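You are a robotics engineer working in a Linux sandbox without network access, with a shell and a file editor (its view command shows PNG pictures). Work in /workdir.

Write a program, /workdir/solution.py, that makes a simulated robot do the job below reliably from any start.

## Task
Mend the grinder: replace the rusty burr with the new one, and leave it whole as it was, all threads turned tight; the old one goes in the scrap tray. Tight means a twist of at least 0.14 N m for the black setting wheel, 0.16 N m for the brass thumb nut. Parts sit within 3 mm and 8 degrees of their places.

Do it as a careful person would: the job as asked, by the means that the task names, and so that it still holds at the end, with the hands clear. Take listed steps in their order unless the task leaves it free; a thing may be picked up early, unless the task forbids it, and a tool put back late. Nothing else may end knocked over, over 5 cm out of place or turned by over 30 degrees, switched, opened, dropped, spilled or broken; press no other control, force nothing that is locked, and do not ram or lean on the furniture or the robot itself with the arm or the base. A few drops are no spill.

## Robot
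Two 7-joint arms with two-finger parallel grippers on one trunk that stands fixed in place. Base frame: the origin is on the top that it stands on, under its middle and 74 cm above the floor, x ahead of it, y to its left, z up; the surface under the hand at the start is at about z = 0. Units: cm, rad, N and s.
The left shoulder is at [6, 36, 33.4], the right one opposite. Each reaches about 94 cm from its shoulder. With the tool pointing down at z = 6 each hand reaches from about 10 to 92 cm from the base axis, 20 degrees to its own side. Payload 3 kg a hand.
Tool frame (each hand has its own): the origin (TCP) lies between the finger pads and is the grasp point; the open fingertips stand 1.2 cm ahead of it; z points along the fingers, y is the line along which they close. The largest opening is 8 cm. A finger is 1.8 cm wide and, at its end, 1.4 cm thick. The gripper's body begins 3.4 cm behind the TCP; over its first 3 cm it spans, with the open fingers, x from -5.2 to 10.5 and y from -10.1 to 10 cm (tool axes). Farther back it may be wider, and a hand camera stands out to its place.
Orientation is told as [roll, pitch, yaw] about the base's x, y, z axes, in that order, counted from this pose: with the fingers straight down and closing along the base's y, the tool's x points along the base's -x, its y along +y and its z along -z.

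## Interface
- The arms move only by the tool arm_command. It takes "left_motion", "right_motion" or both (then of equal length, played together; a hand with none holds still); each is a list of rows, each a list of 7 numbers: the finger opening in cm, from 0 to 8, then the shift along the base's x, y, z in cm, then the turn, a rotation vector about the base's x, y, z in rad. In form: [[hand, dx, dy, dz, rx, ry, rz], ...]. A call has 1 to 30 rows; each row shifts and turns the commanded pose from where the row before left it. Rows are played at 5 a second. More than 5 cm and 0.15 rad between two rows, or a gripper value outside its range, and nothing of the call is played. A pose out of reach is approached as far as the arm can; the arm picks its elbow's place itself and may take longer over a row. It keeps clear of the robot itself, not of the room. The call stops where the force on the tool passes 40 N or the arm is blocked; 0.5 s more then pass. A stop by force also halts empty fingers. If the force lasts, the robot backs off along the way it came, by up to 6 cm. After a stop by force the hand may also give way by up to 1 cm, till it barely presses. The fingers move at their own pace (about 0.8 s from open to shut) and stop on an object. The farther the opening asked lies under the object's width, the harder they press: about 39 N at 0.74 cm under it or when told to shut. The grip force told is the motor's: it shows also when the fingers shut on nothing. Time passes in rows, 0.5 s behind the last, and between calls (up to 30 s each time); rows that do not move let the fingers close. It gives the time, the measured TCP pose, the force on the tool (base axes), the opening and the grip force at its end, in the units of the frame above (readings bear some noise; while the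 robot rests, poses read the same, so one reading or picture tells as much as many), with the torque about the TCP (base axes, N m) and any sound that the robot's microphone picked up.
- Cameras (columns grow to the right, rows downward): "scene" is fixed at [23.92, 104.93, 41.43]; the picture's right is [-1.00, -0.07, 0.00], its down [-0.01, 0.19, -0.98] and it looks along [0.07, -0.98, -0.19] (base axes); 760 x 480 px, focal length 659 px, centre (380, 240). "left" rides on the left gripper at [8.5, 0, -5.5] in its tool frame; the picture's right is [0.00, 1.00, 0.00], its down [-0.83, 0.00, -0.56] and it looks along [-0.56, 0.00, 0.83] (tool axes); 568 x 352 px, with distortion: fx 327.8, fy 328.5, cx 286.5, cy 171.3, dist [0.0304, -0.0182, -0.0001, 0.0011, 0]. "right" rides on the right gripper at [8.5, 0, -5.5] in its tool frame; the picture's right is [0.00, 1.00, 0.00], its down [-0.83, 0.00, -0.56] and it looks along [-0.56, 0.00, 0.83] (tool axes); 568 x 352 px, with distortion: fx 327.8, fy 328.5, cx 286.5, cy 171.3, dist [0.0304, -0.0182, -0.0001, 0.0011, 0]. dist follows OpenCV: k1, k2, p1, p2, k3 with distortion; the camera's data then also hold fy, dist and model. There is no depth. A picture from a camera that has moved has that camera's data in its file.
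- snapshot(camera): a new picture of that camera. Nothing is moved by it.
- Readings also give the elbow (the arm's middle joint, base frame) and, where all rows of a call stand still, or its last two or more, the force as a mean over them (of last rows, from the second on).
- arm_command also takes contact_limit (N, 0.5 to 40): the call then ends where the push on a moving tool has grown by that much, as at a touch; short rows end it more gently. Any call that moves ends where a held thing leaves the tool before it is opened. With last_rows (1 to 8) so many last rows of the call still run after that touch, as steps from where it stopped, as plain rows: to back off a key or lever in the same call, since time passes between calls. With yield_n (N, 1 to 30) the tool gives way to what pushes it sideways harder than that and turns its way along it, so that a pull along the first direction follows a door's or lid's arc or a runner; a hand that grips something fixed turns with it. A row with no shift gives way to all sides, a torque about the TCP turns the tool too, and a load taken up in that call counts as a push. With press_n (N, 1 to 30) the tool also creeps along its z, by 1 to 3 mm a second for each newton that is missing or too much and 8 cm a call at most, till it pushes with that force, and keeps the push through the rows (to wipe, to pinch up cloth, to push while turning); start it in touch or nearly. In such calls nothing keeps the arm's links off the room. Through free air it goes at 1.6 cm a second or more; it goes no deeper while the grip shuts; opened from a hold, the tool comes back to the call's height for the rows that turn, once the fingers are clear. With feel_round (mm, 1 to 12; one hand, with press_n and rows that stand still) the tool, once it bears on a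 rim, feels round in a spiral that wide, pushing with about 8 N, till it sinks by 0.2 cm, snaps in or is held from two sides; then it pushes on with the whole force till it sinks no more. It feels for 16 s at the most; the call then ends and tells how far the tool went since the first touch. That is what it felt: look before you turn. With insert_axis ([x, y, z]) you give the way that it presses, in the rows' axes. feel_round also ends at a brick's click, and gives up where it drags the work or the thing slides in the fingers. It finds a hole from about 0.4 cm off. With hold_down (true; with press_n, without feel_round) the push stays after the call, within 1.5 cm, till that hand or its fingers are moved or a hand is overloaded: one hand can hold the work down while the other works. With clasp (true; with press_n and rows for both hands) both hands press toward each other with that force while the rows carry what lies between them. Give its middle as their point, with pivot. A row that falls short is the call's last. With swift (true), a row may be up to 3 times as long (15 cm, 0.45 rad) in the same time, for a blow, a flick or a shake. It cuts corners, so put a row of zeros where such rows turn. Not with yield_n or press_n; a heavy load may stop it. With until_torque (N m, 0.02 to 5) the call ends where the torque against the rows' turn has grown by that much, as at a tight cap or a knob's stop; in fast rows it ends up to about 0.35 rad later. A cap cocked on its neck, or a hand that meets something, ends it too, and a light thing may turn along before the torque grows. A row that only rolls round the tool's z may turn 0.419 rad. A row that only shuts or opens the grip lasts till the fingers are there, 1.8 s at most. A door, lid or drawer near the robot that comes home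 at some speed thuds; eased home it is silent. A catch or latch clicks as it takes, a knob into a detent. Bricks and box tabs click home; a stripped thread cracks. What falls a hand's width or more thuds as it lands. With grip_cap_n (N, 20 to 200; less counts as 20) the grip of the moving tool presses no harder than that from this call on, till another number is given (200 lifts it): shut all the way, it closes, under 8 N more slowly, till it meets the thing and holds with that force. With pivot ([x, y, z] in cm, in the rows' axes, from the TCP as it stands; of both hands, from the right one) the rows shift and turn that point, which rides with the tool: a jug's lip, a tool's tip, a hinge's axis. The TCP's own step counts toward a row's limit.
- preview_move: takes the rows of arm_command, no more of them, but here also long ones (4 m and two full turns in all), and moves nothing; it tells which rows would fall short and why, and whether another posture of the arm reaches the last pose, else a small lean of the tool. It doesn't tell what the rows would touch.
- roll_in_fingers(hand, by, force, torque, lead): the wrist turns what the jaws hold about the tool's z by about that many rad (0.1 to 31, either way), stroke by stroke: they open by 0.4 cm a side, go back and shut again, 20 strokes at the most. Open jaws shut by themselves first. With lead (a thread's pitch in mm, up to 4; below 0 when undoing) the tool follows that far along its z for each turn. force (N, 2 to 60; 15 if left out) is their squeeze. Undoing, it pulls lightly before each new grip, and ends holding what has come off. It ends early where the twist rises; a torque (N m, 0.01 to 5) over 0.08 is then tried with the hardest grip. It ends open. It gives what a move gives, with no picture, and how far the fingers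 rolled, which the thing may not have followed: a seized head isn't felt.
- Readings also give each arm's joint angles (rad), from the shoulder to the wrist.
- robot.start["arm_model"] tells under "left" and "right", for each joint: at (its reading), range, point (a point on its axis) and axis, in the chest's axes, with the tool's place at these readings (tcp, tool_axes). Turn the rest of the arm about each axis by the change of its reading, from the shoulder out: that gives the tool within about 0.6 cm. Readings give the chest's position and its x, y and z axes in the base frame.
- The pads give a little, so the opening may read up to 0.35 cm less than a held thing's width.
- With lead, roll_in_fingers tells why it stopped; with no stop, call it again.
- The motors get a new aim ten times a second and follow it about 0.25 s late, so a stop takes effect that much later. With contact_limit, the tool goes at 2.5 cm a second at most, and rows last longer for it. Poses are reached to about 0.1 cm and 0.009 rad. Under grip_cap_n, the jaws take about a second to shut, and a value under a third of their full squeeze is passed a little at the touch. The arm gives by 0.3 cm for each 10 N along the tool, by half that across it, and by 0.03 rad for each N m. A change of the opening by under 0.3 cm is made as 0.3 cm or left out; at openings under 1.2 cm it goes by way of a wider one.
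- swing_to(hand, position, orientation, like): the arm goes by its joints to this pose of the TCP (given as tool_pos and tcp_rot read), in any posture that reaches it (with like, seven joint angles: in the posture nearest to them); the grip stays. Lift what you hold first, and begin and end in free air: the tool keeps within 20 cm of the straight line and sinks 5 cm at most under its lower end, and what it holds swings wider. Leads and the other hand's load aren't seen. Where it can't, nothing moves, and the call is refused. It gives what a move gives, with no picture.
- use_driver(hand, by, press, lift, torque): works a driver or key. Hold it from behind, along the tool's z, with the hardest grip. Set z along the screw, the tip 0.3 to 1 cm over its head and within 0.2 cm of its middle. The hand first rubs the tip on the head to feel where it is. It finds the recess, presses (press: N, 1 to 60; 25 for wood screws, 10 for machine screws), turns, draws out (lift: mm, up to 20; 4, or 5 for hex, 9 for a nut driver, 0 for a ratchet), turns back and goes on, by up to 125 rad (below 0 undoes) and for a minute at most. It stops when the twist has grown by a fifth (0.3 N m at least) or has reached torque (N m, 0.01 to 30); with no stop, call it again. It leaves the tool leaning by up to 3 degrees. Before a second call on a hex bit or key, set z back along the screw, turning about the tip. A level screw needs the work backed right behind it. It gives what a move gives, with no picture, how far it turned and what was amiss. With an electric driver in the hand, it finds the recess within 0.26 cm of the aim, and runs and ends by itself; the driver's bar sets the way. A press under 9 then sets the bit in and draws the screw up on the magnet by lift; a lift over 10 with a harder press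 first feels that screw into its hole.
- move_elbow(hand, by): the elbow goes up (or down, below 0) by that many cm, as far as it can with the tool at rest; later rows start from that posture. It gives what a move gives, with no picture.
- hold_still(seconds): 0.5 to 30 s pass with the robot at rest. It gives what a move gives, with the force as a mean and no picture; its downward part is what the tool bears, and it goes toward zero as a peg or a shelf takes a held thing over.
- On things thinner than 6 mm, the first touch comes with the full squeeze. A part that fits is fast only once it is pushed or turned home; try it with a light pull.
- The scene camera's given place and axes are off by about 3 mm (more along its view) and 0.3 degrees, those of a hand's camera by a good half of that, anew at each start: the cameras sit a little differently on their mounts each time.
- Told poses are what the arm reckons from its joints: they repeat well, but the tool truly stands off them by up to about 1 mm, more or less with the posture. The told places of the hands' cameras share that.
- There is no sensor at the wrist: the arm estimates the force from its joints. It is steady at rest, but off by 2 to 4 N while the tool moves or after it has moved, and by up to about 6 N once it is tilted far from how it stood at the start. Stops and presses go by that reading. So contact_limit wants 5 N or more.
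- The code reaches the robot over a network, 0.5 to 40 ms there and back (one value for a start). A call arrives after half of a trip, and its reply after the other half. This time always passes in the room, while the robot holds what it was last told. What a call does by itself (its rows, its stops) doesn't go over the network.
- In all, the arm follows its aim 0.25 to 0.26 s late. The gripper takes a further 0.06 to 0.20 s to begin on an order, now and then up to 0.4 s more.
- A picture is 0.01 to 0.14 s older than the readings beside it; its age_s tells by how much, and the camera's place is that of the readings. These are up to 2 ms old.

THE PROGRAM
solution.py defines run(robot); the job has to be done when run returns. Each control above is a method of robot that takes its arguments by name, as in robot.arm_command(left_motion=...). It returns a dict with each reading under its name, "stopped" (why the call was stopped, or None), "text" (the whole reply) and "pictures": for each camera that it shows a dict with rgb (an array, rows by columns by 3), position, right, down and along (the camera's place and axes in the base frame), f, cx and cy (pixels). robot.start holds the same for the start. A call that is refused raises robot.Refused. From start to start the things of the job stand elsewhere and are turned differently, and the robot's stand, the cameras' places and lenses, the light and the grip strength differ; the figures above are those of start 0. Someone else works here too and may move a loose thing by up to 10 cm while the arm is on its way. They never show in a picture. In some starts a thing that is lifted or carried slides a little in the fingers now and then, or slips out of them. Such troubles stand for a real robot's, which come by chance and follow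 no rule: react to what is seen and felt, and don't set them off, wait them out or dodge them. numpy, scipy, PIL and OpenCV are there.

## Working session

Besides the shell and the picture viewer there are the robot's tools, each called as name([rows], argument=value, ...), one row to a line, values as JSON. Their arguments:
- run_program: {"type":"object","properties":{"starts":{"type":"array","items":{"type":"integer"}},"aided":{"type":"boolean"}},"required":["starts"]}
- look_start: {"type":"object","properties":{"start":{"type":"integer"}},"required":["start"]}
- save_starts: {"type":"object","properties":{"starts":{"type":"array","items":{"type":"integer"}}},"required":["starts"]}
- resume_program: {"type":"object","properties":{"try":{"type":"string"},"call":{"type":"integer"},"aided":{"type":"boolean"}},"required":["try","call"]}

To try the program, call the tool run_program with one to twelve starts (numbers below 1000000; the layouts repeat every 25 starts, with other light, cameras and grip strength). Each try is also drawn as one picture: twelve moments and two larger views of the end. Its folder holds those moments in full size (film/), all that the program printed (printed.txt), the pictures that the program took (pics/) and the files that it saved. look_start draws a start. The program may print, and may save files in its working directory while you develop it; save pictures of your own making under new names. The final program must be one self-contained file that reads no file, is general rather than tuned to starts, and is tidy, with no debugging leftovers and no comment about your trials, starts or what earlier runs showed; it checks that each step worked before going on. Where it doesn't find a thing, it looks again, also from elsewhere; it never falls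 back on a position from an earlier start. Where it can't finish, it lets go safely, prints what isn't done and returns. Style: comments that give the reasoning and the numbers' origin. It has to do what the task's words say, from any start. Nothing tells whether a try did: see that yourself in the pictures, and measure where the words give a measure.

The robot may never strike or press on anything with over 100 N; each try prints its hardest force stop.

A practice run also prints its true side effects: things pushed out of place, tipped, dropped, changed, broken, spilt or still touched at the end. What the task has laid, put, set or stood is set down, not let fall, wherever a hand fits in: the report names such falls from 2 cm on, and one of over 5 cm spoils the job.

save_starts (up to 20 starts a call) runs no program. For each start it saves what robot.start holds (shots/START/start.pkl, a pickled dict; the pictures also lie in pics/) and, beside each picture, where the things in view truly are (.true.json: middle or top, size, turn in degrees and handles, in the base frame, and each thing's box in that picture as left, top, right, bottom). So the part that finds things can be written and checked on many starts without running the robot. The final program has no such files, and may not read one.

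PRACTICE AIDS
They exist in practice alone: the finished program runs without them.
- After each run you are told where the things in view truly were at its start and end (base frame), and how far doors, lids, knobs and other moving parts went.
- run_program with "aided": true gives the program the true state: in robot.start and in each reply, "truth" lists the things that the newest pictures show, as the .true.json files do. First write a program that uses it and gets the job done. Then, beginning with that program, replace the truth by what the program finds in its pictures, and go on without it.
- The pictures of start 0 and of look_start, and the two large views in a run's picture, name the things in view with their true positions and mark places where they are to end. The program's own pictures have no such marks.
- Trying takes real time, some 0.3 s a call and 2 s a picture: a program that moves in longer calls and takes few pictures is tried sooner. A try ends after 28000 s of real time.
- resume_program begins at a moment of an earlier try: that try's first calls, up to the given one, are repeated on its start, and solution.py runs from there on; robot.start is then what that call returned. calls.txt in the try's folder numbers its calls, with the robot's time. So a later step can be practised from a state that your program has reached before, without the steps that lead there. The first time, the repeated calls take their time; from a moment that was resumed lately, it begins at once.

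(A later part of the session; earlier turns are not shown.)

```bash
cd /workdir; sed -n 420,830p dev/src/e_job.py
```

```text
            if arm.tcp[2] < pose.tcp[2] + 0.4:
                break
        if arm.tcp[2] > pose.tcp[2] + 1.3:
            arm.shift(4 * UP)
            raise Lost(f'something is in the way of the {part.name}')
        part.follow(arm)
        arm.release()
        arm.shift(6 * UP)
        part.come_to_rest(self.on_floor(part.place[None])[0])
        if part.tumbled:
            raise Lost(f'the {part.name} needs a fresh look', part)
        self.see(arm, part)

    def put_on_shaft(self, arm, part):
        self.travel_to_best(arm, self.shaft_poses(arm, part), lambda z: z + SHAFT_TOP + 1.3 - part.seat - part.entry)
        for _ in range(3):
            self.line_up(arm, part)
            if self.push_home(arm, part):
                break
            self.draw_off(arm)
        else:
            raise Lost(f'the {part.name} does not go on the shaft', part)
        part.follow(arm)
        if part is self.wheel and part.place[2] < part.seat + part.entry / 2:
            part.turn_over()
            part.hold(arm)
            raise Lost('the setting wheel slides over its thread, so it is upside down')
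        arm.release()
        part.mounted, part.rise = True, part.entry
        self.restack()
        if part.pitch:
            self.screw_down(arm, part)
        self.withdraw(arm)

    def line_up(self, arm, part):
        """Hold the load's hole 0.5 cm over the shaft, judging both in the same picture."""
        for gap in (0.9, 0.5):
            self.see_load(arm, part)
            goal = self.seated(arm, part, arm.pose.yaw, SHAFT_TOP + gap)
            if np.linalg.norm(goal.tcp - arm.tcp) > 2.0:
                raise Lost('the grinder has moved', self.grinder)
            arm.settle(Pose(goal.tcp, arm.pose.yaw + wrap(goal.yaw - arm.pose.yaw), goal.lean))

    def push_home(self, arm, part):
        """Lower the load along the shaft by feel; True once it is at its height."""
        part.follow(arm)
        home = arm.tcp[2] - (part.place[2] - self.grinder.place[2] - part.seat - part.entry)
        tip = home + SHAFT_TOP - part.seat - part.entry
        for _ in range(4):
            # Short rows where it may touch, at the tip and at its seat: a stop comes 0.25 s late.
            heights = [arm.pose.tcp[2]]
            while heights[-1] > home - 0.35:
                heights.append(heights[-1] - (0.4 if home + 0.9 < heights[-1] < tip - 0.5 else 0.15))
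            arm.play([arm.pose.at_height(z) for z in heights], contact_limit=6)
            if arm.tcp[2] < home + 0.3:
                return True
            arm.feel_down(3 if part.lean else 2, 6)
            if arm.tcp[2] < home + 0.15:
                return True
        return False

    # -- threads

    def turning_range(self, arm, part):
        """The yaws between which the open hand, now round the part, can really roll."""
        ends = []
        for end in self.stroke(arm, part):
            while abs(end - arm.pose.yaw) > 0.2 and not arm.can_play(arm.line(Pose(arm.pose.tcp, end), 3.0)):
                end -= 0.2 * np.sign(end - arm.pose.yaw)
            ends.append(end)
        if ends[1] - ends[0] < 0.8:
            raise NoWay(f'there is no room to turn the {part.name}')
        return ends

    def unscrew(self, arm, part):
        """Turn a part off its thread, stroke by stroke, and end holding it."""
        first, last = self.turning_range(arm, part)
        thread = part.entry / part.pitch * TURN
        base, turned = arm.pose.tcp[2] - part.rise, thread * part.rise / part.entry
        height = lambda angle: base + part.entry * min(angle / thread, 1.0)
        while turned < 2.5 * thread:
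            arm.open(part.width + 1.0)
            arm.roll(first)
            arm.grip(part)
            turned += last - first
            arm.roll(last, height(turned) - arm.pose.tcp[2])
            part.rise = height(turned) - base
            if turned > thread:
                # A 0.3 cm pull meets 7 N or more while the thread holds (the arm's give), else none.
                pull, z = arm.reading('ft_force')[2], arm.tcp[2]
                arm.shift(0.3 * UP)
                if pull - arm.reading('ft_force')[2] < 4.5 and arm.tcp[2] > z + 0.15:
                    part.place = np.append(part.place[:2], arm.tcp[2] - part.grip)
                    return
                arm.shift(-0.3 * UP)
        raise Stuck(f'the {part.name} does not come off its thread')

    def twist(self, arm, part, angle, squeeze, drop=0.0):
        """Turn a part on by an angle and give the twist at the end.

        The arm's estimate of the twist is off by up to 0.2 N m, but by the same amount as long as
        it rests; so the reading after the fingers have let go is taken from the one before.
        """
        arm.grip(part, squeeze)
        arm.roll(arm.pose.yaw - angle, -drop)
        loaded = arm.reading('moment')[2]
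        arm.open(part.width + 1.0)
        return loaded - arm.reading('moment')[2]

    def screw_down(self, arm, part):
        self.see(arm, self.grinder)
        home = self.grinder.place + (part.seat + part.grip) * UP
        arm.settle(Pose(home + part.rise * UP, arm.pose.yaw))
        last, first = self.turning_range(arm, part)
        thread = part.entry / part.pitch * TURN
        turned, squeeze, twists = thread * (1 - part.rise / part.entry), part.squeeze, []
        while True:
            # Long strokes till a turn and a half before the seat, then short ones to feel it.
            seated = len(twists) > 0
            angle = 0.25 if seated else max(min(thread - 1.5 * TURN - turned, first - last), min(1.2, first - last))
            if arm.pose.yaw - angle < last - 0.01:
                arm.roll(first)
            turned += angle
            drop = arm.pose.tcp[2] - home[2] - part.entry * max(0.9 - turned / thread, 0.0)
            twist = self.twist(arm, part, angle, squeeze, drop)
            if seated or twist > 0.11:
                twists.append(twist)
            if len(twists) == 4 and max(twists[1:]) < 0.1:
                twists = []  # a false alarm: it runs freely again
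            if sum(value > 1.5 * part.tight for value in twists) >= 2 or len(twists) > 14:
                break
            if len(twists) > 6:
                squeeze = 60.0
            if turned > 2 * thread and not twists:
                raise Lost(f'the {part.name} does not take its thread')
        part.rise = 0.0
        self.restack()
        if max(twists) < 1.2 * part.tight:
            raise Stuck(f'the fingers slip on the {part.name} before it is tight')
        print(f'The {part.name} is tight, at {max(twists):.2f} N m.')

    # -- looking

    def see(self, arm, thing, view=None):
        """Look at a thing from where the hand is, and set its place right."""
        view, place, turn = view or arm.look(), thing.place, thing.turn
        others = self.things(thing)
        if arm.load:
            arm.load.follow(arm)
            others.append(arm.load)
        slack = slack_of(1.0, 0.0 if thing.round else 0.15)
        starts = [(place + shift, turn) for shift in grid((0, 0), 1.0, 0.5)]  # small rims are only met from close by
        if fit(thing, [view], slack, others) < SEEN and fit_best(thing, [view], starts, slack / 2, others) < SEEN:
            thing.place, thing.turn = place, turn
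            raise Lost(f'the {thing.name} is not where it was', thing)
        self.restack()

    def see_load(self, arm, part):
        """Set right where the part sits in the fingers, and where the grinder stands under it."""
        view = arm.look()
        part.follow(arm)
        place, (x, y, _) = part.place, arm.turn.T
        # It cannot move sideways between the fingers; but it seems to, by as much as the camera sits off its told place.
        sideways = 0.05 if arm is self.mechanic else 0.35
        slack = np.array([[*0.5 * x, 0, 0, 0], [*sideways * y, 0, 0, 0], 0.08 * np.append(np.cross(y, place - arm.tcp), y)])
        # One picture cannot tell a slide along the fingers from one across them: a part that has slid is gripped anew.
        if fit(part, [view], slack) < SEEN or np.linalg.norm(np.cross(part.place - place, y)) > 0.25:
            raise Lost(f'the {part.name} has slid in the fingers')
        part.follow(arm)
        fit(part, [view], slack[:2])
        part.hold(arm)
        self.see(arm, self.grinder, view)

    def look_at(self, arm, point, distance, lean, swing=0.0):
        """A list of one picture with the point in its middle, or of none if the hand cannot get there."""
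        room = self.room(arm, arm.opening)
        # The camera's place and line of sight in the tool's axes, from the task.
        target = np.array([8.5, 0, -5.5]) + distance * np.array([-0.56, 0, 0.83])
        rated = []
        for yaw, less in itertools.product(YAWS, (0.0, 0.3, -0.3)):
            pose = arm.make_pose(point - Pose(UP, yaw, lean - less).turn @ target, yaw, lean - less)
            rated.append((room.merit(pose) - 5 * abs(less) - 0.7 * abs(abs(pose.yaw - arm.pose.yaw) - swing), pose))
        return next(([arm.look()] for pose in self.ranked(arm, rated)[:4] if self.travel(arm, pose)), [])

    def overviews(self, arm, near):
        """Pictures from above, one by one: of a place, and then of the table round it."""
        ring = near + circle(20, 0, count=8)
        for station in (near, near, *ring[self.table.gap(ring) > 2]):
            yield from self.look_at(arm, station, 38, STRAIGHT_DOWN, 1.2 * (station is near))

    def search(self, thing):
        """Find a thing that has been moved or has fallen, with one hand's camera and then the other's."""
        if thing in self.parts and thing.mounted:
            thing = self.grinder
        near = thing.place * [1, 1, 0]
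        if thing in self.parts and apart(near, self.grinder.place) < 2.5 and self.is_on_shaft(thing):
            return
        for arm in (self.working, self.other(self.working)):
            self.use(arm)
            if (self.search_part if thing in self.parts else self.search_stand)(arm, thing, near):
                return
        raise Stuck(f'the {thing.name} is nowhere to be seen')

    def is_on_shaft(self, part):
        """Whether a part that slipped over the shaft has slid down it; the hand is still above."""
        view = self.working.look()
        part.stand(self.grinder.place + (part.seat + part.entry) * UP, part.yaw)
        edges = fit(part, [view], slack_of(0.15, 0.0 if part.round else 0.3, 0.3), [self.grinder])
        part.mounted, part.rise = edges > SEEN + 0.1 and colour_share(part, [view]) > 0.3, part.entry
        self.restack()
        return part.mounted

    def search_stand(self, arm, thing, near):
        """Find the grinder, the tray or the board; each looks alike from four sides."""
        yaw = thing.yaw
        views = []
        for view in self.overviews(arm, near):
            views.append(view)
            if find(thing, views, grid(near, 14, 1.5), level_turns(TURN / 4), self.things(thing)) > FOUND:
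                thing.stand(thing.place, yaw + wrap(thing.yaw - yaw, TURN / 4))
                self.restack()
                return True
            thing.stand(near, yaw)
        return False

    def lumps(self, part, views, spots):
        """How much the pictures suggest that a part lies on each of the spots."""
        known = [other for other in self.parts if other.mounted or other in self.things(part)]
        middles, found, seen = spots + 0.43 * part.width * UP, 0.0, 0.1
        for view in views:
            scores, shown = lump_scores(view, middles, part, known)
            shown *= ~view.hidden(middles, [self.grinder]) & ~self.table.hides(view.camera()[0], middles)
            found, seen = found + shown * scores, seen + shown
        return found / seen

    def search_part(self, arm, part, near):
        """Find a loose part: go over each lump on the table that is no known thing, and see if it is that."""
        spots = grid(near, 36, 0.5)
        beside = np.abs((spots - self.grinder.place) @ self.grinder.turn)[:, :2].max(1)
        possible = (self.table.gap(spots) > 0.5) & (np.abs(beside - 6) > 0.8)  # not in a wall, nor on the grinder's edge
        for post, radius in [(np.zeros(3), 5)] + [(other.shoulder, 9) for other in self.arms]:
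            possible &= np.hypot(*(spots - post).T[:2]) > radius
        spots, views = self.on_floor(spots[possible]), []
        for view in self.overviews(arm, near):
            views.append(view)
            scores = self.lumps(part, views, spots)
            for spot in [spots[index] for index in peaks(scores, spots, 2, part.width) if scores[index] > LUMP]:
                close = sum((self.look_at(arm, spot + UP, 18, lean) for lean in (STRAIGHT_DOWN, 0.0)), [])
                about = np.linalg.norm(spots - spot, axis=1) < 0.7 * part.width
                again = self.lumps(part, close + views[-1:], spots[about])
                if close and again.max() > LUMP and self.identify(part, close, spots[about][np.argmax(again)]):
                    return True
                spots = spots[~about]
        return False

    def identify(self, part, views, spot):
        """Whether the lump on a spot is that part; if so, note how it lies."""
        for view in views:
            view.blank_edges(self.things(part))
        trial = replace(part)
        edges = recognise(trial, views, spot, self.things(part, self.tray, self.board))
        if edges < SEEN or edges + 0.3 * colour_share(trial, views) < KNOWN:
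            return False
        # The wheel's faces look alike, so they are taken to point as they last did; the nut's hole is underneath.
        if ((part is self.wheel and trial.turn[:, 2] @ part.turn[:, 2] < 0)
                or (part is self.nut and trial.round and shows_hole(trial, views) != trial.fallen)):
            trial.turn_over()
        part.place, part.turn = trial.place, trial.turn
        return True

    def survey(self):
        """Photograph the table with both hands from high up, and from further stations till all is found."""
        for arm in self.arms:
            arm.opening = 8.0
            arm.move(arm.pose.at_height(HIGH))
        stations = [(30, 24, HIGH, 0.15, 0.17), (26, 15, 40, 0.0, STRAIGHT_DOWN),  # x, y, z, yaw and lean of the left hand
                    (38, 30, HIGH, 0.6, 0.4), (40, 16, HIGH, -0.3, 0.3), (30, 18, 40, 0.4, 0.4)]
        views = []
        for count, (x, y, z, yaw, lean) in enumerate(stations):
            for arm in sorted(self.arms, key=lambda arm: -arm.outward * arm.tcp[1]):  # the one with the freer way first
                arm.play(arm.arc(arm.pose, Pose(np.array([x, arm.outward * y, z], float), arm.outward * yaw, lean)))
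            views += [arm.look() for arm in self.arms]
            if count and self.read_survey(views):
                break
        else:
            raise Stuck('the grinder, the tray and the board of spares do not all show')
        # Turning the hand needs the arm half stretched, so the one farther from the grinder works on it.
        self.mechanic = min(self.arms, key=lambda arm: abs(apart(arm.shoulder, self.grinder.place) - 56))
        self.rest(self.other(self.mechanic))
        self.working = self.mechanic
        if not self.calibrate(self.mechanic):
            self.search(self.grinder)
            self.use(self.mechanic)
            if not self.calibrate(self.mechanic):
                raise Stuck('the grinder does not show where it was found')

    def read_survey(self, views):
        """Place the things by the pictures; True if the three large ones show well."""
        self.table = Table(views)
        stands = self.grinder, self.tray, self.board
        self.grinder.shape = BODY.carrying(HOPPER, self.hopper.seat).carrying(NUT, self.nut.seat)
        merits = [find(thing, views, self.table.places(2), level_turns(TURN / 4), stands[:count])
                  for count, thing in enumerate(stands)]
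        self.restack()
        self.find_crank_side(views)
        on_board = [(place, np.eye(3)) for place in grid(self.board.place, 4.2, 0.7, 0.6)]
        self.missing = [self.new] * int(fit_best(self.new, views, on_board, slack_of(0.6), [self.grinder]) < SEEN)
        self.table.wall_in(self.things(), [(0, 0)] + [arm.shoulder for arm in self.arms])
        return min(merits) > FOUND

    def find_crank_side(self, views):
        """The body looks alike from four sides; its yaw is to be that of the side with the crank."""
        poses = [(self.grinder.place, turn @ self.grinder.turn) for turn in level_turns(TURN, TURN / 4)]
        fit_best(self.grinder, views, poses, slack_of(0.2, 0.03))
        self.restack()

    def calibrate(self, arm):
        """Look at the grinder from all round; True if the views agree, which they do only with the camera's true mount."""
        first, last = self.stroke(arm, self.nut)
        views = []
        for z, share in ((27, 0.75), (27, 0.25), (21, 1.0), (21, 0.5), (21, 0.0)):
            if self.travel(arm, Pose(self.grinder.place + z * UP, first + share * (last - first))):
                views.append(arm.look())
        for size in (1.0, 0.3):
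            if not views or fit(self.grinder, views, slack_of(size, size / 5), learn_mount=True) < SEEN - 0.1 * size:
                arm.mount[:] = 0.0
                return False
        self.restack()
        return True

    def inspect(self, arm):
        """Look the stack over from two sides, and give the angle by which the crank is out of line."""
        arm.open(8.0)
        views = sum((self.look_at(arm, self.wheel.place, 24, 0.0, swing) for swing in (0.0, 1.5)), [])
        if fit(self.grinder, views, slack_of(0.3, 0.05)) < SEEN:
            raise Stuck('the grinder does not look whole')
        stack = [part for part in self.parts if part.mounted]
        self.grinder.shape = BODY  # its yaw is to come from the body alone
        fit(self.grinder, views, slack_of(0.05, 0.04), stack)
        self.restack()
        for part in (self.hopper, self.nut, self.crank):  # the burr and the wheel lie hidden under these
            quality = fit(part, views, slack_of(0.02, 0.0 if part.round else 0.2, 0.4), stack)
            if quality < SEEN or abs(part.place[2] - part.seat) > 0.3:  # the task allows 3 mm
                raise Stuck(f'the {part.name} does not sit in its place')
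        askew = wrap(self.crank.yaw - self.grinder.yaw)
        self.restack()
        return askew

    def straighten_crank(self, arm, askew):
        """Ease the nut, so that the crank lies loose but still level; turn it back by its knob; tighten again."""
        # It is taken a degree too far, as tightening takes that back.
        knob, goal = (self.crank.world(turn_about(UP, angle) @ self.crank.handles[0]) for angle in (askew, 0.02))
        room = self.room(arm, self.nut.opening, self.grinder)
        at_knob = self.ranked(arm, [(room.merit(pose), pose) for pose in (arm.make_pose(knob, yaw) for yaw in YAWS)])
        if not at_knob:
            raise NoWay('there is no room at the knob')
        self.reach_for(arm, self.nut, self.ranked(arm, self.rate_grasps(arm, self.nut, False))[:4])
        self.twist(arm, self.nut, -0.8, self.nut.squeeze)  # the twist builds up over the last 0.5 to 0.8 rad
        try:
            self.withdraw(arm)
            pose = self.travel_to_best(arm, at_knob, lambda z: z + 4)
            arm.settle(pose)
            arm.grip(self.crank, 20.0)
            arm.settle(Pose(goal, pose.yaw - askew))
        finally:
            self.withdraw(arm)
            self.reach_for(arm, self.nut, self.ranked(arm, self.rate_grasps(arm, self.nut, False)))
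            self.screw_down(arm, self.nut)
            self.withdraw(arm)

    def check(self):
        """The crank's square hole has 6 degrees of play, and the nut may drag it through that as it comes down."""
        arm = self.mechanic
        self.use(arm)
        askew = self.inspect(arm)
        for _ in range(3):
            if abs(askew) * self.crank.handles[0][0] < 0.3:  # even the knob is within the task's 3 mm
                return
            self.straighten_crank(arm, askew)
            askew = self.inspect(arm)
        raise Stuck(f'the crank stays {abs(np.degrees(askew)):.0f} degrees out of line')

    def let_go(self):
        """Leave things safe: stand down whatever is held, if need be right below, and lift the hands clear."""
        def lower(arm):
            if arm.load:
                arm.move(arm.pose.at_height(1.5), 0.4, contact_limit=6)

        for arm, action in itertools.product(self.arms, (self.stand_down, lower, self.withdraw)):
            try:
                action(arm)
            except (Lost, Stuck, self.robot.Refused) as trouble:
                print(f'While letting go: {trouble}.')


def run(robot):
    job = Job(robot)
    steps = list(job.steps())
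    for done, (_, step) in enumerate(steps):
        try:
            step()
        except Exception as trouble:  # whatever it is, nothing is to be left hanging in the fingers
            job.let_go()
            print(f'Stopped: {trouble}.  Not done: ' + '; '.join(name for name, _ in steps[done:]) + '.')
            return
    print('The grinder is mended.')
```

```bash
cd /workdir; cat dev/src/a_head.py dev/src/cz_table.py; cat dev/src/d_arm.py
```

```text
"""Mend the spice grinder: change its rusty burr for the new one.

From the top down the shaft carries a thumb nut, the crank, the setting wheel, the hopper and
the burr.  They are taken off in that order and stood on the table, the rusty burr goes into
the scrap tray, and the stack is built up again on the new burr and screwed tight.

Lengths are in cm, angles in rad, forces in N and twists in N m, all in the base frame.
"""
import itertools
from dataclasses import dataclass, replace

import cv2
import numpy as np
from scipy import ndimage
from scipy.linalg import block_diag
from scipy.sparse.csgraph import dijkstra
from scipy.spatial import ConvexHull
from scipy.spatial.transform import Rotation

UP = np.array([0.0, 0.0, 1.0])
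TURN = 2 * np.pi


class Stuck(Exception):
    """The job cannot go on."""


class Lost(Exception):
    """A step has failed and is to be tried afresh, after a search for the thing, if one is named."""

    def __init__(self, message, thing=None):
        super().__init__(message)
        self.thing = thing


class NoWay(Lost):
    """An arm cannot get to where it was meant to go."""


def turn_about(axis, angle):
    return Rotation.from_rotvec(np.asarray(axis, float) * angle).as_matrix()


def heading(angle):
    return np.array([np.cos(angle), np.sin(angle), 0.0])


def wrap(angle, period=TURN):
    return (angle + period / 2) % period - period / 2


def unit(vector):
    return vector / max(np.linalg.norm(vector), 1e-9)


def apart(a, b):
    """Distance between two points as seen from above."""
    return float(np.hypot(a[0] - b[0], a[1] - b[1]))


class Table:
    """Where the table top is free, on a grid of 1 cm.  All else counts as a wall."""

    CORNER = np.array([-14.0, -70.0])
    SIZE = (98, 141)
    LOW_WALL = 28.0  # within the table's outline: a little over the leaflet that stands there
    HIGH_WALL = 42.0  # beyond it: the tallest thing on the counter

    def __init__(self, views):
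        self.cells = np.dstack([*(np.indices(self.SIZE) + self.CORNER[:, None, None]), np.zeros(self.SIZE)])
        self.views = views
        bare = np.any([sample(self.bare(view), view.project(self.cells)) > 0.5 for view in views], axis=0)
        # The counter is of wood too, but its side parts it from the top on which the robot stands.
        patches, _ = ndimage.label(ndimage.binary_opening(bare, np.ones((3, 3))))
        near = patches[(patches > 0) & (np.linalg.norm(self.cells, axis=2) < 45)]
        self.top = patches == np.argmax(np.bincount(near, minlength=2))
        self.wall_in([], [])

    @staticmethod
    def bare(view):
        """The wood in a picture, with the lamps' glare on it."""
        wood = view.colours['wood'] > 0
        holes, count = ndimage.label(ndimage.binary_fill_holes(wood) & ~wood)
        shade = ndimage.mean(view.colours['dark'] + view.colours['blue'], holes, np.arange(count + 1))
        return (wood | ((holes > 0) & (shade[holes] < 0.1))).astype(np.float32)

    def wall_in(self, things, posts):
        """Leave as wall only what neither the things, which may move, nor the robot's posts account for."""
        strange, covered = np.zeros((2, *self.SIZE), bool)
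        for view in self.views:
            pixels = view.project(self.cells)
            shown, behind = sample(view.clear, pixels) > 0.5, sample(view.cover(things, 6), pixels) > 0
            strange |= shown & ~behind
            covered |= shown & behind
        free = self.top | (covered & ~strange)
        for post in posts:
            free |= np.linalg.norm(self.cells[..., :2] - post[:2], axis=2) < 17
        free |= ~ndimage.binary_opening(~free, np.ones((3, 3)))
        self.gaps = ndimage.distance_transform_edt(free)
        within = cv2.fillConvexPoly(np.zeros(self.SIZE), cv2.convexHull(np.argwhere(self.top)[:, ::-1].astype(np.int32)), 1)
        heights = np.where(free, 0, np.where(within, self.LOW_WALL, self.HIGH_WALL))
        roof = (self.cells + heights[..., None] * UP)[::4, ::4][~free[::4, ::4]]
        faces = [self.cells[(heights >= z) & ndimage.binary_dilation(heights < z)][::2] + z * UP
                 for z in np.arange(3.5, self.HIGH_WALL + 1, 3.5)]
        self.walls = np.vstack([roof, *faces])

    def places(self, step=1):
        """The places on the top, and those that things on it may hide."""
        return self.cells[::step, ::step][ndimage.distance_transform_edt(~self.top)[::step, ::step] < 9]

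    def hides(self, eye, points):
        """Whether a low wall stands between an eye and each point."""
        shares = np.linspace(0, min(self.LOW_WALL / eye[2], 1), 8)
        return np.any([self.gap(points + share * (eye - points)) < 0.5 for share in shares], axis=0)

    def gap(self, points):
        return ndimage.map_coordinates(self.gaps, (points[:, :2] - self.CORNER).T, order=1)


# ------------------------------------------------------------------------------------------------
# Arms
# ------------------------------------------------------------------------------------------------

TOOL_DOWN = np.diag([-1.0, 1.0, -1.0])  # the tool's axes at roll = pitch = yaw = 0
ROW_TURN = 0.14  # a row may turn 0.15 rad ...
ROW_ROLL = 0.418  # ... or 0.419 rad if it only rolls about the tool's z
CALL_ROWS = 30
HIGH = 46.0  # the hands start at up to this height, so the room is free there
LEANS = (-0.7, 1.15)  # the hand leans no farther, to keep the wrist off the table


@dataclass
class Pose:
    """A pose of the tool.  Its fingers always close along a level line.

    yaw is the heading of the side that faces away from the camera; it counts on past a half
    turn, as the wrist does.  lean tips the gripper's body toward that side and so lifts the camera.
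    """
    tcp: np.ndarray
    yaw: float
    lean: float = 0.0

    @property
    def turn(self):
        return turn_about(UP, self.yaw) @ turn_about([0, 1, 0], self.lean) @ TOOL_DOWN

    def near(self, other):
        return np.linalg.norm(self.tcp - other.tcp) + abs(self.yaw - other.yaw) + abs(self.lean - other.lean) < 0.01

    def shifted(self, shift):
        return Pose(self.tcp + shift, self.yaw, self.lean)

    def at_height(self, z):
        return self.shifted((z - self.tcp[2]) * UP)


class Arm:
    """One arm: its readings, what it can reach, and its moves."""

    def __init__(self, robot, side):
        self.robot, self.side = robot, side
        self.outward = 1.0 if side == 'left' else -1.0
        self.reply = robot.start
        self.load = None  # the part in the fingers
        self.span = 0.0  # the width at which they last shut
        self.mount = np.zeros(6)  # shift and turn by which the camera sits off its told place
        self.cast = None  # the camera's colour cast
        self.opening = min(self.reading('width'), 8.0)
        model = robot.start['arm_model'][side]
        shoulder, elbow, wrist = np.array(model['point'])[[0, 3, 4]]
        tool_z = self.turn[:, 2]
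        self.shoulder = shoulder + robot.start['chest position']
        self.upper_arm = np.linalg.norm(elbow - shoulder)
        self.forearm = np.linalg.norm(wrist - elbow)
        self.hand_length = (model['tcp'] - wrist) @ tool_z
        self.wrist_offset = np.linalg.norm(np.cross(model['tcp'] - wrist, tool_z))
        self.roll_middle = np.mean(model['range'][6])
        self.roll_span = np.ptp(model['range'][6]) / 2
        self.resume()

    def reading(self, name):
        return self.reply[f'{self.side}_{name}']

    @property
    def tcp(self):
        return np.array(self.reading('tool_pos'))

    @property
    def turn(self):
        return Rotation.from_euler('xyz', self.reading('tcp_rot')).as_matrix() @ TOOL_DOWN

    def resume(self):
        """Count on from the measured pose, as the robot does after a stop."""
        self.aim = self.tcp, self.turn
        x, y, z = self.turn.T
        yaw = np.arctan2(-y[0], y[1])
        self.pose = self.make_pose(self.tcp, yaw, np.arctan2(x[2], -z[2]))

    def bearing(self, point):
        return np.arctan2(point[1] - self.shoulder[1], point[0] - self.shoulder[0])

    def middle_yaw(self, point):
        """The yaw that has joint 7 in the middle of its range."""
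        return self.bearing(point) + self.outward * self.roll_middle

    def make_pose(self, tcp, yaw, lean=0.0):
        """The pose with its yaw counted the way round that the wrist can get there."""
        middle = self.middle_yaw(tcp)
        return Pose(np.array(tcp, float), middle + wrap(yaw - middle), lean)

    def posture(self, pose):
        """Roughly: elbow, wrist and flange with the elbow up, and the least slack of the joints (rad).

        The wrist's centre lies beside the tool's axis, toward the forearm, and the forearm's
        slope follows from the wrist's centre; a few rounds settle both.  Joint 6 bends 0.58 rad
        past straight, so the wrist keeps its side till the forearm is about that much steeper.
        """
        x, _, z = pose.turn.T
        flange = pose.tcp - self.hand_length * z
        along = heading(self.bearing(flange))
        for _ in range(4):
            beside = unit(along - (along @ z) * z)
            wrist = flange - self.wrist_offset * beside
            span = np.linalg.norm(wrist - self.shoulder)
            corner = (span ** 2 + self.forearm ** 2 - self.upper_arm ** 2) / (2 * span * self.forearm)
            slope = np.arcsin((wrist[2] - self.shoulder[2]) / span) - np.arccos(np.clip(corner, -1, 1))
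            out = heading(self.bearing(wrist))
            along = np.cos(slope + 0.3) * out + np.sin(slope + 0.3) * UP
        elbow = wrist - self.forearm * (np.cos(slope) * out + np.sin(slope) * UP)
        # Joint 7 follows the yaw, and makes up for joint 5 where the wrist bends to the side.
        # Short of range for either, the arm would swing its elbow out and down, onto the table.
        roll = self.outward * (pose.yaw - self.middle_yaw(flange))
        aside = wrap(-self.outward * np.arctan2(np.cross(beside, -x) @ z, -beside @ x) - self.roll_middle - roll)
        slack = min(self.roll_span - max(abs(roll), abs(roll + aside)), 2.3 - abs(aside),
                    np.arccos(np.clip(along @ z, -1, 1)) - 0.1,  # joint 6's stop
                    (span - 21) / 10,  # the elbow's stop, at about 20 cm from the shoulder
                    (self.upper_arm + self.forearm - 0.7 - span) / 6)  # stretched out
        return np.array([elbow, wrist, flange]), slack

    def line(self, goal, step):
        """Poses on the straight way from the last asked pose to the goal."""
        start = self.pose
        swing = np.hypot(goal.yaw - start.yaw, goal.lean - start.lean)
        count = int(max(np.linalg.norm(goal.tcp - start.tcp) / step, swing / ROW_TURN)) + 1
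        return [Pose(start.tcp + k * (goal.tcp - start.tcp), start.yaw + k * (goal.yaw - start.yaw),
                     start.lean + k * (goal.lean - start.lean))
                for k in np.arange(1, count + 1) / count]

    def polar(self, pose):
        """A pose as reach and bearing from the shoulder, height, yaw and lean."""
        return np.array([apart(pose.tcp, self.shoulder), self.bearing(pose.tcp), pose.tcp[2], pose.yaw, pose.lean])

    def from_polar(self, reach, bearing, z, yaw, lean=0.0):
        return Pose(self.shoulder * [1, 1, 0] + reach * heading(bearing) + z * UP, yaw, lean)

    def arc(self, start, goal, step=4.0):
        """Poses on a curve round the shoulder; unlike a line it never cuts in toward the arm."""
        a, b = self.polar(start), self.polar(goal)
        length = np.linalg.norm((b - a)[:3] * [1, max(a[0], b[0]), 1])
        count = int(max(length / step, np.linalg.norm((b - a)[3:]) / ROW_TURN)) + 1
        return [self.from_polar(*values) for values in np.linspace(a, b, count + 1)[1:]]

    def rows(self, poses):
        """Rows through the poses, rounded as the robot rounds them, and the aim they end at."""
        (tcp, turn), rows = self.aim, []
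        for pose in poses:
            shift = np.round(pose.tcp - tcp, 2)
            swing = np.round(Rotation.from_matrix(pose.turn @ turn.T).as_rotvec(), 3)
            tcp, turn = tcp + shift, turn_about(swing, 1) @ turn
            rows.append([self.opening, *shift, *swing])
        return rows, (tcp, turn)

    def can_play(self, poses):
        """Ask the robot whether it could follow the poses; it knows its own body best."""
        poses = poses[::-(len(poses) // CALL_ROWS + 1)][::-1]
        reply = self.robot.preview_move(**{f'{self.side}_motion': np.array(self.rows(poses)[0]).tolist()})
        return f'{self.side} hand would fall short' not in reply

    def command(self, rows, **options):
        """Play rows; True if they ran to their end.  Raises Lost if the load has gone."""
        self.reply = self.robot.arm_command(**{f'{self.side}_motion': np.array(rows, float).tolist()}, **options)
        stopped = self.reply['stopped']
        if stopped or 'press_n' in options:
            self.resume()
        if self.load and self.reading('width') < self.span / 2:
            lost, self.load = self.load, None
            lost.follow(self)
            raise Lost(f'the {lost.name} slipped out of the fingers', lost)
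        return not stopped

    def play(self, poses, **options):
        for first in range(0, len(poses), CALL_ROWS):
            batch = poses[first:first + CALL_ROWS]
            rows, self.aim = self.rows(batch)
            self.pose = batch[-1]
            if not self.command(rows, **options):
                return False
        return True

    def move(self, goal, step=3.0, **options):
        return self.play(self.line(goal, step), **options)

    def shift(self, by, step=3.0, **options):
        return self.move(self.pose.shifted(by), step, **options)

    def settle(self, goal):
        """Go to a pose close by, and trim off the millimetre by which the arm may miss it."""
        self.move(goal, 1.0)
        for _ in range(2):
            miss = goal.tcp - self.tcp
            if np.linalg.norm(miss[:2]) < 0.025 and abs(miss[2]) < 0.06:
                break
            self.shift(miss)

    def stretch_out(self, bearing, z):
        """Reach out level, with the shoulder facing the hand and the upper arm leaning toward it."""
        tcp = self.from_polar(60, bearing, z, bearing).tcp
        self.reply = self.robot.swing_to(hand=self.side, position=tcp.tolist(), orientation=[0, 0, float(bearing)],
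                                         like=[float(-self.outward * bearing), 0.1, 0, 1.6, 0, 1.3, 0])
        self.resume()

    def raise_elbow(self):
        """The arm lets its elbow drift outward, or swings it there at a tight spot; posture() has it up."""
        if np.linalg.norm(self.posture(self.pose)[0][0] - self.reading('elbow')) > 9:
            self.reply = self.robot.move_elbow(hand=self.side, by=30)

    def look(self):
        return View(self.robot.snapshot(camera=self.side)['pictures'][self.side], self)

    def open(self, opening):
        self.load, self.opening = None, opening
        self.command([[opening] + [0] * 6])

    def release(self):
        self.open(min(self.reading('width') + 1.0, 8.0))

    def grip(self, part, squeeze=40.0):
        """Shut the fingers on a part with at most that force."""
        self.opening = 0.0
        self.command([[0] * 7], grip_cap_n=squeeze)
        self.span = self.reading('width')
        # The pads give by 0.35 cm at most; a fallen part may be caught anywhere, but is nowhere under 1.2 cm.
        if self.span < 0.8 or (abs(self.span - part.width) > 0.35 and not part.tumbled):
            raise Lost(f'the fingers did not shut on the {part.name}', part)

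    def roll(self, yaw, rise=0.0):
        """Roll the upright tool about its own axis to a yaw, in the longest rows allowed."""
        count = int(abs(yaw - self.pose.yaw) / ROW_ROLL) + 1
        turns = np.diff(np.round(np.linspace(0, yaw - self.pose.yaw, count + 1), 3))
        rises = np.diff(np.round(np.linspace(0, rise, count + 1), 2))
        self.aim = self.aim[0] + rises.sum() * UP, turn_about(UP, turns.sum()) @ self.aim[1]
        self.pose = Pose(self.pose.tcp + rises.sum() * UP, self.pose.yaw + turns.sum())
        return self.command([[self.opening, 0, 0, dz, 0, 0, a] for dz, a in zip(rises, turns)])

    def feel_down(self, reach, force):
        """Press the load down and feel round in a spiral (reach in mm) till it finds its hole."""
        self.command([[0] * 7] * 2, press_n=force, feel_round=reach, insert_axis=[0, 0, -1])


def hand_boxes(opening):
    """The gripper as boxes in the tool's axes: rows of (lower corner, upper corner)."""
    gap = opening / 2
    boxes = [[(-2.1, -10.2, -5.0), (2.1, 10.2, -3.4)],  # the palm's narrow front
             [(-3.2, -10.4, -10.5), (3.2, 10.4, -4.8)],  # its body
             [(-5.2, -3.0, -10.0), (-3.0, 3.0, -4.3)],  # the box on its back
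             [(7.0, -2.5, -9.0), (10.6, 2.5, -3.6)],  # the camera
             [(3.0, -2.5, -11.5), (9.5, 2.5, -6.5)]]  # the camera's bracket
    for side in (-1, 1):
        for thick, z0, z1 in ((1.4, -1.0, 1.2), (2.7, -3.4, -1.0)):  # a finger's end and its root
            y0, y1 = sorted([side * gap, side * (gap + thick)])
            boxes.append([(-0.95, y0, z0), (0.95, y1, z1)])
    return np.array(boxes)


def hand_corners(opening):
    return np.array([corner for box in hand_boxes(opening) for corner in itertools.product(*box.T)])


def hand_depth(ups):
    """How far the gripper reaches under the TCP, with a millimetre to spare, given the way up in its axes."""
    return 0.1 - (hand_corners(0.0) @ ups.T).min(0)


def landing_leans(part):
    """Leans at which to set a held part down, and how far from upright each leaves it.

    The first raises it most, the second just enough to tip it the same way, and the third is the
    easiest for the arm.  The camera on one side and the box on the other limit the lean near the
    table; a fallen part is let go of from up to 1.2 cm if that is what it takes.
    """
    leans = np.append(np.linspace(*LEANS, 60), np.clip(part.upright_lean(), *LEANS))
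    ups = np.column_stack([np.sin(leans), 0 * leans, -np.cos(leans)])
    falls = np.maximum(hand_depth(ups) - part.depth(ups), 0)
    tilts = np.arccos(np.clip(ups @ part.in_hand[1][:, 2], -1, 1))
    heights = part.depth(ups) + ups @ (part.in_hand[0] + part.in_hand[1] @ part.shape.cloud.mean(0))  # of its middle
    costs = (np.maximum(tilts - 0.3, 0) + 0.2 * tilts + 0.08 * falls + 0.02 * heights + 0.01 * np.abs(leans),
             np.abs(leans - 0.2) + 10 * part.resting_tilt(tilts + 0.05), np.abs(leans - 0.2))
    best = [np.argmin(np.where(falls < 1.2, cost, np.inf)) for cost in costs]
    return leans[best], tilts[best]


def trunk_balls(working, idle):
    """The robot's post, the arms' bases and the idle upper arm as balls: rows of (x, y, z, radius)."""
    balls = [(0, 0, 3, 5.2), (1.5, 0, 9, 5), (-6, 0, 10, 5)]
    balls += [(-0.23 * (z - 10), 0, z, 3.2) for z in range(14, 80, 4)]
    for arm, height in ((working, 30), (idle, 70)):
        x, y, _ = arm.shoulder
        balls += [(x, y, z, 6) for z in range(15, height, 5)] + [(x - 9, y, 2, 9)]
        # The foot, with the margin that the robot keeps from it: 11 cm round up to 15 cm high.
        balls += [(*point, 3.5) for z in (2, 7, 11.5) for point in circle(7.5, z, count=14) + [x, y, 0]]
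        side = heading(arm.bearing(arm.tcp) + np.pi / 2)
        balls += [(*(arm.shoulder + k * side), 6.2) for k in (-7.5, -4, 0, 4, 7.5)]
    return np.array(balls, float)


class Room:
    """How much room one arm has at a pose, among balls that stand for all else."""

    PLENTY = 4.0
    THICKNESS = np.array([[5.5], [6.0], [6.0], [5.0], [4.5], [4.0]])  # the radii of the links

    def __init__(self, arm, balls, opening, load=None):
        self.corners = hand_corners(opening)
        self.bodies = [(np.zeros(3), np.eye(3), hand_boxes(opening))]  # place and axes on the tool, and boxes in those axes
        if load:
            self.bodies.append((*load.in_hand, np.array([[corners.min(0), corners.max(0)] for corners in load.shape.corners])))
        self.arm, self.balls = arm, balls

    def clearance(self, pose):
        """The least gap to anything, in cm; below zero if the pose is out of reach."""
        (elbow, wrist, flange), slack = self.arm.posture(pose)
        turn = pose.turn
        if slack < 0.1 or pose.tcp[2] + (self.corners @ turn[2]).min() < -0.05:
            return 10 * min(slack - 0.1, 0.0) - 0.1
        centres, radii = self.balls[:, :3], self.balls[:, 3]
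        gaps = [self.PLENTY]
        near = np.linalg.norm(centres - pose.tcp, axis=1) - radii < 21
        for place, axes, boxes in self.bodies if near.any() else ():
            local = (((centres[near] - pose.tcp) @ turn - place) @ axes)[:, None]
            outside = np.maximum(np.maximum(boxes[:, 0] - local, local - boxes[:, 1]), 0)
            gaps.append((np.sqrt((outside ** 2).sum(2).min(1)) - radii[near]).min())
        # The forearm reaches round the wrist on the trunk's side, 13 cm out; when the elbow drifts,
        # that bulge swings back by up to 0.4 rad.
        z = turn[:, 2]
        bulge = wrist + 8.5 * self.arm.outward * unit(np.cross(z, flange - wrist))
        swung = flange + turn_about(z, 0.4 * self.arm.outward) @ (bulge - flange)
        ends = np.array([(pose.tcp - 15 * z, flange - 4 * z), (flange, wrist), (wrist, elbow),
                         (wrist, bulge), (bulge, swung), (bulge, (wrist + elbow) / 2)])
        runs, offsets = ends[:, 1] - ends[:, 0], centres - ends[:, :1]
        along = (offsets @ runs[..., None])[..., 0]
        shares = np.clip(along / (runs ** 2).sum(1)[:, None], 0, 1)
        squares = (offsets ** 2).sum(2) - 2 * shares * along + shares ** 2 * (runs ** 2).sum(1)[:, None]
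        return min(*gaps, (np.sqrt(np.abs(squares)) - radii - self.THICKNESS).min())

    def merit(self, pose):
        """Rates a pose to work at, coming from above: room counts first, then slack in the joints."""
        gap = self.clearance(pose)
        for rise in (4, 8):
            if gap > 0.2:
                gap = min(gap, self.clearance(pose.shifted(rise * UP)))
        if gap <= 0.2:
            return -np.inf
        return 2 * np.sqrt(gap) + 3 * min(self.arm.posture(pose)[1], 0.6)


class Route:
    """The clear ways of a hand from where it is to a goal, each as a list of corners."""

    def __init__(self, arm, room, goal):
        self.arm, self.room, self.start, self.goal = arm, room, arm.pose, goal
        self.tightest = min(room.clearance(self.start) - 0.05, 0.2)

    def clear(self, a, b):
        """A way keeps 0.9 cm from things, and 0.2 cm over its ends; it may leave a start that is tighter."""
        for pose in self.arm.arc(a, b, 2.0)[::-1]:
            over = min(apart(pose.tcp, self.start.tcp) + 5 * abs(pose.yaw - self.start.yaw),
                       apart(pose.tcp, self.goal.tcp) + 5 * abs(pose.yaw - self.goal.yaw)) < 1.0
            leaving = np.linalg.norm(pose.tcp - self.start.tcp) < 5.0 and self.tightest < 0.2
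            if self.room.clearance(pose) < (self.tightest if leaving else 0.2 if over else 0.9):
                return False
        return True

    def plain(self):
        """Ways up, across and down, short ones first.

        Across is either straight round the shoulder, with the hand turning early, evenly or late,
        or by a detour that swings nearer to the shoulder or farther from it.
        """
        arm, start, goal, ways = self.arm, self.start, self.goal, []
        low, high = sorted([start.tcp[2], goal.tcp[2]])
        bearing, sweep = arm.bearing(start.tcp), arm.bearing(goal.tcp) - arm.bearing(start.tcp)
        detours = [[], [Pose(goal.tcp, start.yaw + sweep, start.lean)], [Pose(start.tcp, goal.yaw - sweep, goal.lean)]]
        for reach, roll in itertools.product((32, 40, 48), np.linspace(start.yaw, goal.yaw - sweep, 3)):
            detours.append([arm.from_polar(reach, bearing + k * sweep, 0, roll + k * sweep) for k in (0.2, 0.8)])
            detours.append([arm.from_polar(reach, (bearing + sweep / 2) / 2, 0, roll + sweep / 2)])
        for z in (*np.arange(high, max(high, HIGH) + 0.1, 3.0), *np.arange(high - 3, max(low, 20), -3.0)):
            for detour in detours:
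                corners = [pose.at_height(z) for pose in (start, *detour, goal)]
                length = sum(apart(a.tcp, b.tcp) for a, b in zip(corners, corners[1:]))
                ways.append((length + 2 * abs(z - high) + 5 * len(detour), [start, *corners, goal]))
        for _, corners in sorted(ways, key=lambda way: way[0]):
            if all(self.clear(a, b) for a, b in list(zip(corners, corners[1:]))[::-1]):
                yield corners

    def winding(self):
        """Ways through a net of free poses, strewn round both ends and between them, for tight places."""
        ends = np.array([self.arm.polar(self.start), self.arm.polar(self.goal)])
        scale = np.array([1, 45, 1, 10, 15])  # about how far the hand moves for each
        dice = np.random.default_rng(0)
        shares = dice.uniform(-0.5, 1.5, (900, 1)).clip(0, 1)
        strewn = ends[0] + shares * (ends[1] - ends[0]) + dice.normal(0, 1, (900, 5)) * dice.uniform(1, 14, (900, 1)) / scale
        strewn[:, 2] += dice.uniform(0, 1, 900) ** 3 * (HIGH - strewn[:, 2])
        free = (node for node in strewn if node[2] > 6 and self.room.clearance(self.arm.from_polar(*node)) > 1.5)
        nodes = np.array([*ends, *itertools.islice(free, 250)])
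        poses = [self.arm.from_polar(*node) for node in nodes]
        costs = 3 + np.linalg.norm((nodes[:, None] - nodes) * scale, axis=2) ** 1.2
        checked = set()
        for _ in range(300):  # take the shortest way, and strike out its first hop that is not clear
            before = dijkstra(costs, indices=1, return_predecessors=True)[1]
            if before[0] < 0:
                return
            way = [0]
            while way[-1] != 1:
                way.append(before[way[-1]])
            for a, b in zip(way, way[1:]):
                if (a, b) not in checked and not self.clear(poses[a], poses[b]):
                    break
                checked.add((a, b))
            else:
                yield [poses[index] for index in way]
                a, b = way[len(way) // 2 - 1], way[len(way) // 2]
            costs[a, b] = costs[b, a] = np.inf
```

```bash
cd /workdir; cat dev/t_twist.py; python3 dev/t_twist.py wheel 028 029 031 | cut -c1-220 | head -60; python3 dev/t_twist.py nut 028 029 031 | cut -c1-220 | head -60
```

```text
import pickle,glob,numpy as np,sys
for run in sorted(sum((glob.glob(f'/workdir/runs/{p}*') for p in sys.argv[2:]),[])):
    try: L=pickle.load(open(run+'/log.pkl','rb'))
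    except Exception: continue
    seq=[]
    for a,b in zip(L,L[1:]):
        if a['why'][-3:-1]==['twist','roll'] and sys.argv[1] in a['tag'] and b['call']=='arm_command':
            side='left' if 'left_motion' in a['kw'] else 'right'; ang=-sum(r[6] for r in a['kw'][side+'_motion'])
            seq.append((ang,a['reply'][side+'_moment'][2]-b['reply'][side+'_moment'][2]))
    if seq: print(run[-12:].strip('/s'),'%.1f'%sum(a for a,_ in seq),' '.join(('L' if a>1.3 else '' if a>.3 else 's')+'%d'%round(100*t) for a,t in seq))
028_start45 27.1 L-2 L-2 L3 L12 s-3 s-11 s-2 -2 4 5 14 s0 s2 s-1 7 11 40 s13 s38
028_start46 316.3 L-6 L0 L0 L1 0 0 -7 0 2 0 1 -4 0 1 0 2 0 1 1 1 0 0 -4 1 1 -1 0 1 1 4 0 0 1 -1 L0 L-7 L1 L-2 6 8 0 -1 0 -11 1 -4 1 -6 1 1 3 -3 -5 1 1 0 4 -1 -2 2 1 1 6 0 2 -4 -2 4 L-1 L-1 L0 L1 1 0 0 -1 0 0 -4 1 3 1 1 0
028_start52 25.6 L2 L1 L-2 L-3 1 2 1 6 0 -3 27 s5 s34
028_start55 25.9 L-3 L-4 L-2 L1 -2 2 2 -2 0 -2 15 s41 s12 s49
028_start59 25.9 L7 L4 L9 L-1 -9 -4 -2 2 0 1 16 s47 s20 s51
029_start64 26.4 L-4 L0 L-3 L-1 2 3 -3 -6 -1 -4 12 s18 s5 s35 s7 s39
029_start65 27.8 L14 s4 s3 s6 L-1 L-2 -18 3 2 -11 0 -1 -2 3 15 s20 s-5 s28 s2 s34
029_start66 26.6 L4 L5 L-2 L-2 5 -3 2 15 s4 s-4 s-3 0 -12 16 s48 s20 s26
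029_start67 25.6 L-5 L-5 L-14 L3 0 0 -3 3 0 3 22 s3 s29
029_start68 26.1 L0 L0 L-7 L-1 -2 0 -1 0 -10 6 14 s6 s39 s10 s24
029_start70 26.4 L0 L-1 L7 L0 0 2 -10 13 s7 s-3 s-2 1 2 25 s9 s23
029_start71 25.4 L-4 L6 L-15 L-1 -4 3 -10 5 -5 2 22 s32
029_start77 25.6 L-8 L-8 L-5 L0 -2 -1 -2 -4 -3 -2 29 s-3 s35
029_start85 26.1 L1 L3 L4 L8 -3 -2 0 -1 -4 7 21 s11 s38 s13 s40
031_start105 25.6 L2 L-3 L1 L4 -2 -3 3 -8 -6 -2 19 s45 s24
031_start107 26.1 L3 L0 L0 L0 -5 -3 4 0 0 4 12 s17 s33 s5 s37
031_start108 25.9 L-2 L4 L3 L0 2 5 0 7 -2 3 21 s14 s22 s23
031_start110 26.1 L-3 L-4 L16 s-21 s-5 s-6 -11 11 -7 6 -2 -2 -9 18 s38 s-5 s59
028_start52 38.5 L0 L0 L0 L-1 L1 L-2 1 -2 -2 2 3 3 31 s43
028_start55 38.7 L5 L-5 L2 L0 L-3 L-6 -2 5 1 0 -1 5 25 s9 s35
028_start59 39.2 L3 L-1 L-2 L1 L2 L1 2 -4 -2 2 -2 -1 15 s18 s31 s16 s27
029_start64 40.7 L1 L-6 L5 L-3 L-2 L0 -1 -1 -1 -3 -3 -9 11 15 s22 s15 s27 s15 s28
029_start65 39.2 L-1 L-4 L3 L-3 L-1 L1 0 1 -11 0 6 -2 14 s-7 s16 s25 s25
029_start66 38.5 L-1 L-2 L2 L2 L2 L7 9 -2 3 -3 -7 7 36 s30
029_start67 39.0 L-2 L-2 L-2 L-3 L-1 L2 -3 -1 -7 3 -2 -4 25 s13 s19 s25
029_start68 39.7 L-4 L-2 L2 L-7 L-1 L-1 -1 7 -6 1 -1 -9 21 s27 s3 s12 s5 s19 s32
029_start77 38.7 L-1 L-1 L-1 L-4 L-2 L-4 -3 -2 -5 -1 -4 2 33 s15 s36
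029_start85 38.5 L-8 L-5 L1 L3 L-4 L3 -1 3 -3 2 3 -3 25 s35
031_start105 38.7 L1 L-2 L3 L-2 L2 L-2 2 3 -7 -2 -2 2 23 s31 s32
031_start107 40.7 L-2 L4 L-1 L-5 L-1 L-3 1 1 -3 8 -4 6 11 37 s22 s20 s23 s23 s32
031_start108 40.2 L1 L-1 L-1 L-3 L-3 L-2 2 -2 3 1 -3 -2 29 s15 s18 s7 s16 s23 s23 s12 s32
031_start110 38.5 L4 L-10 L-8 L-7 L2 L-10 -2 4 -3 2 -1 10 27 s43
```

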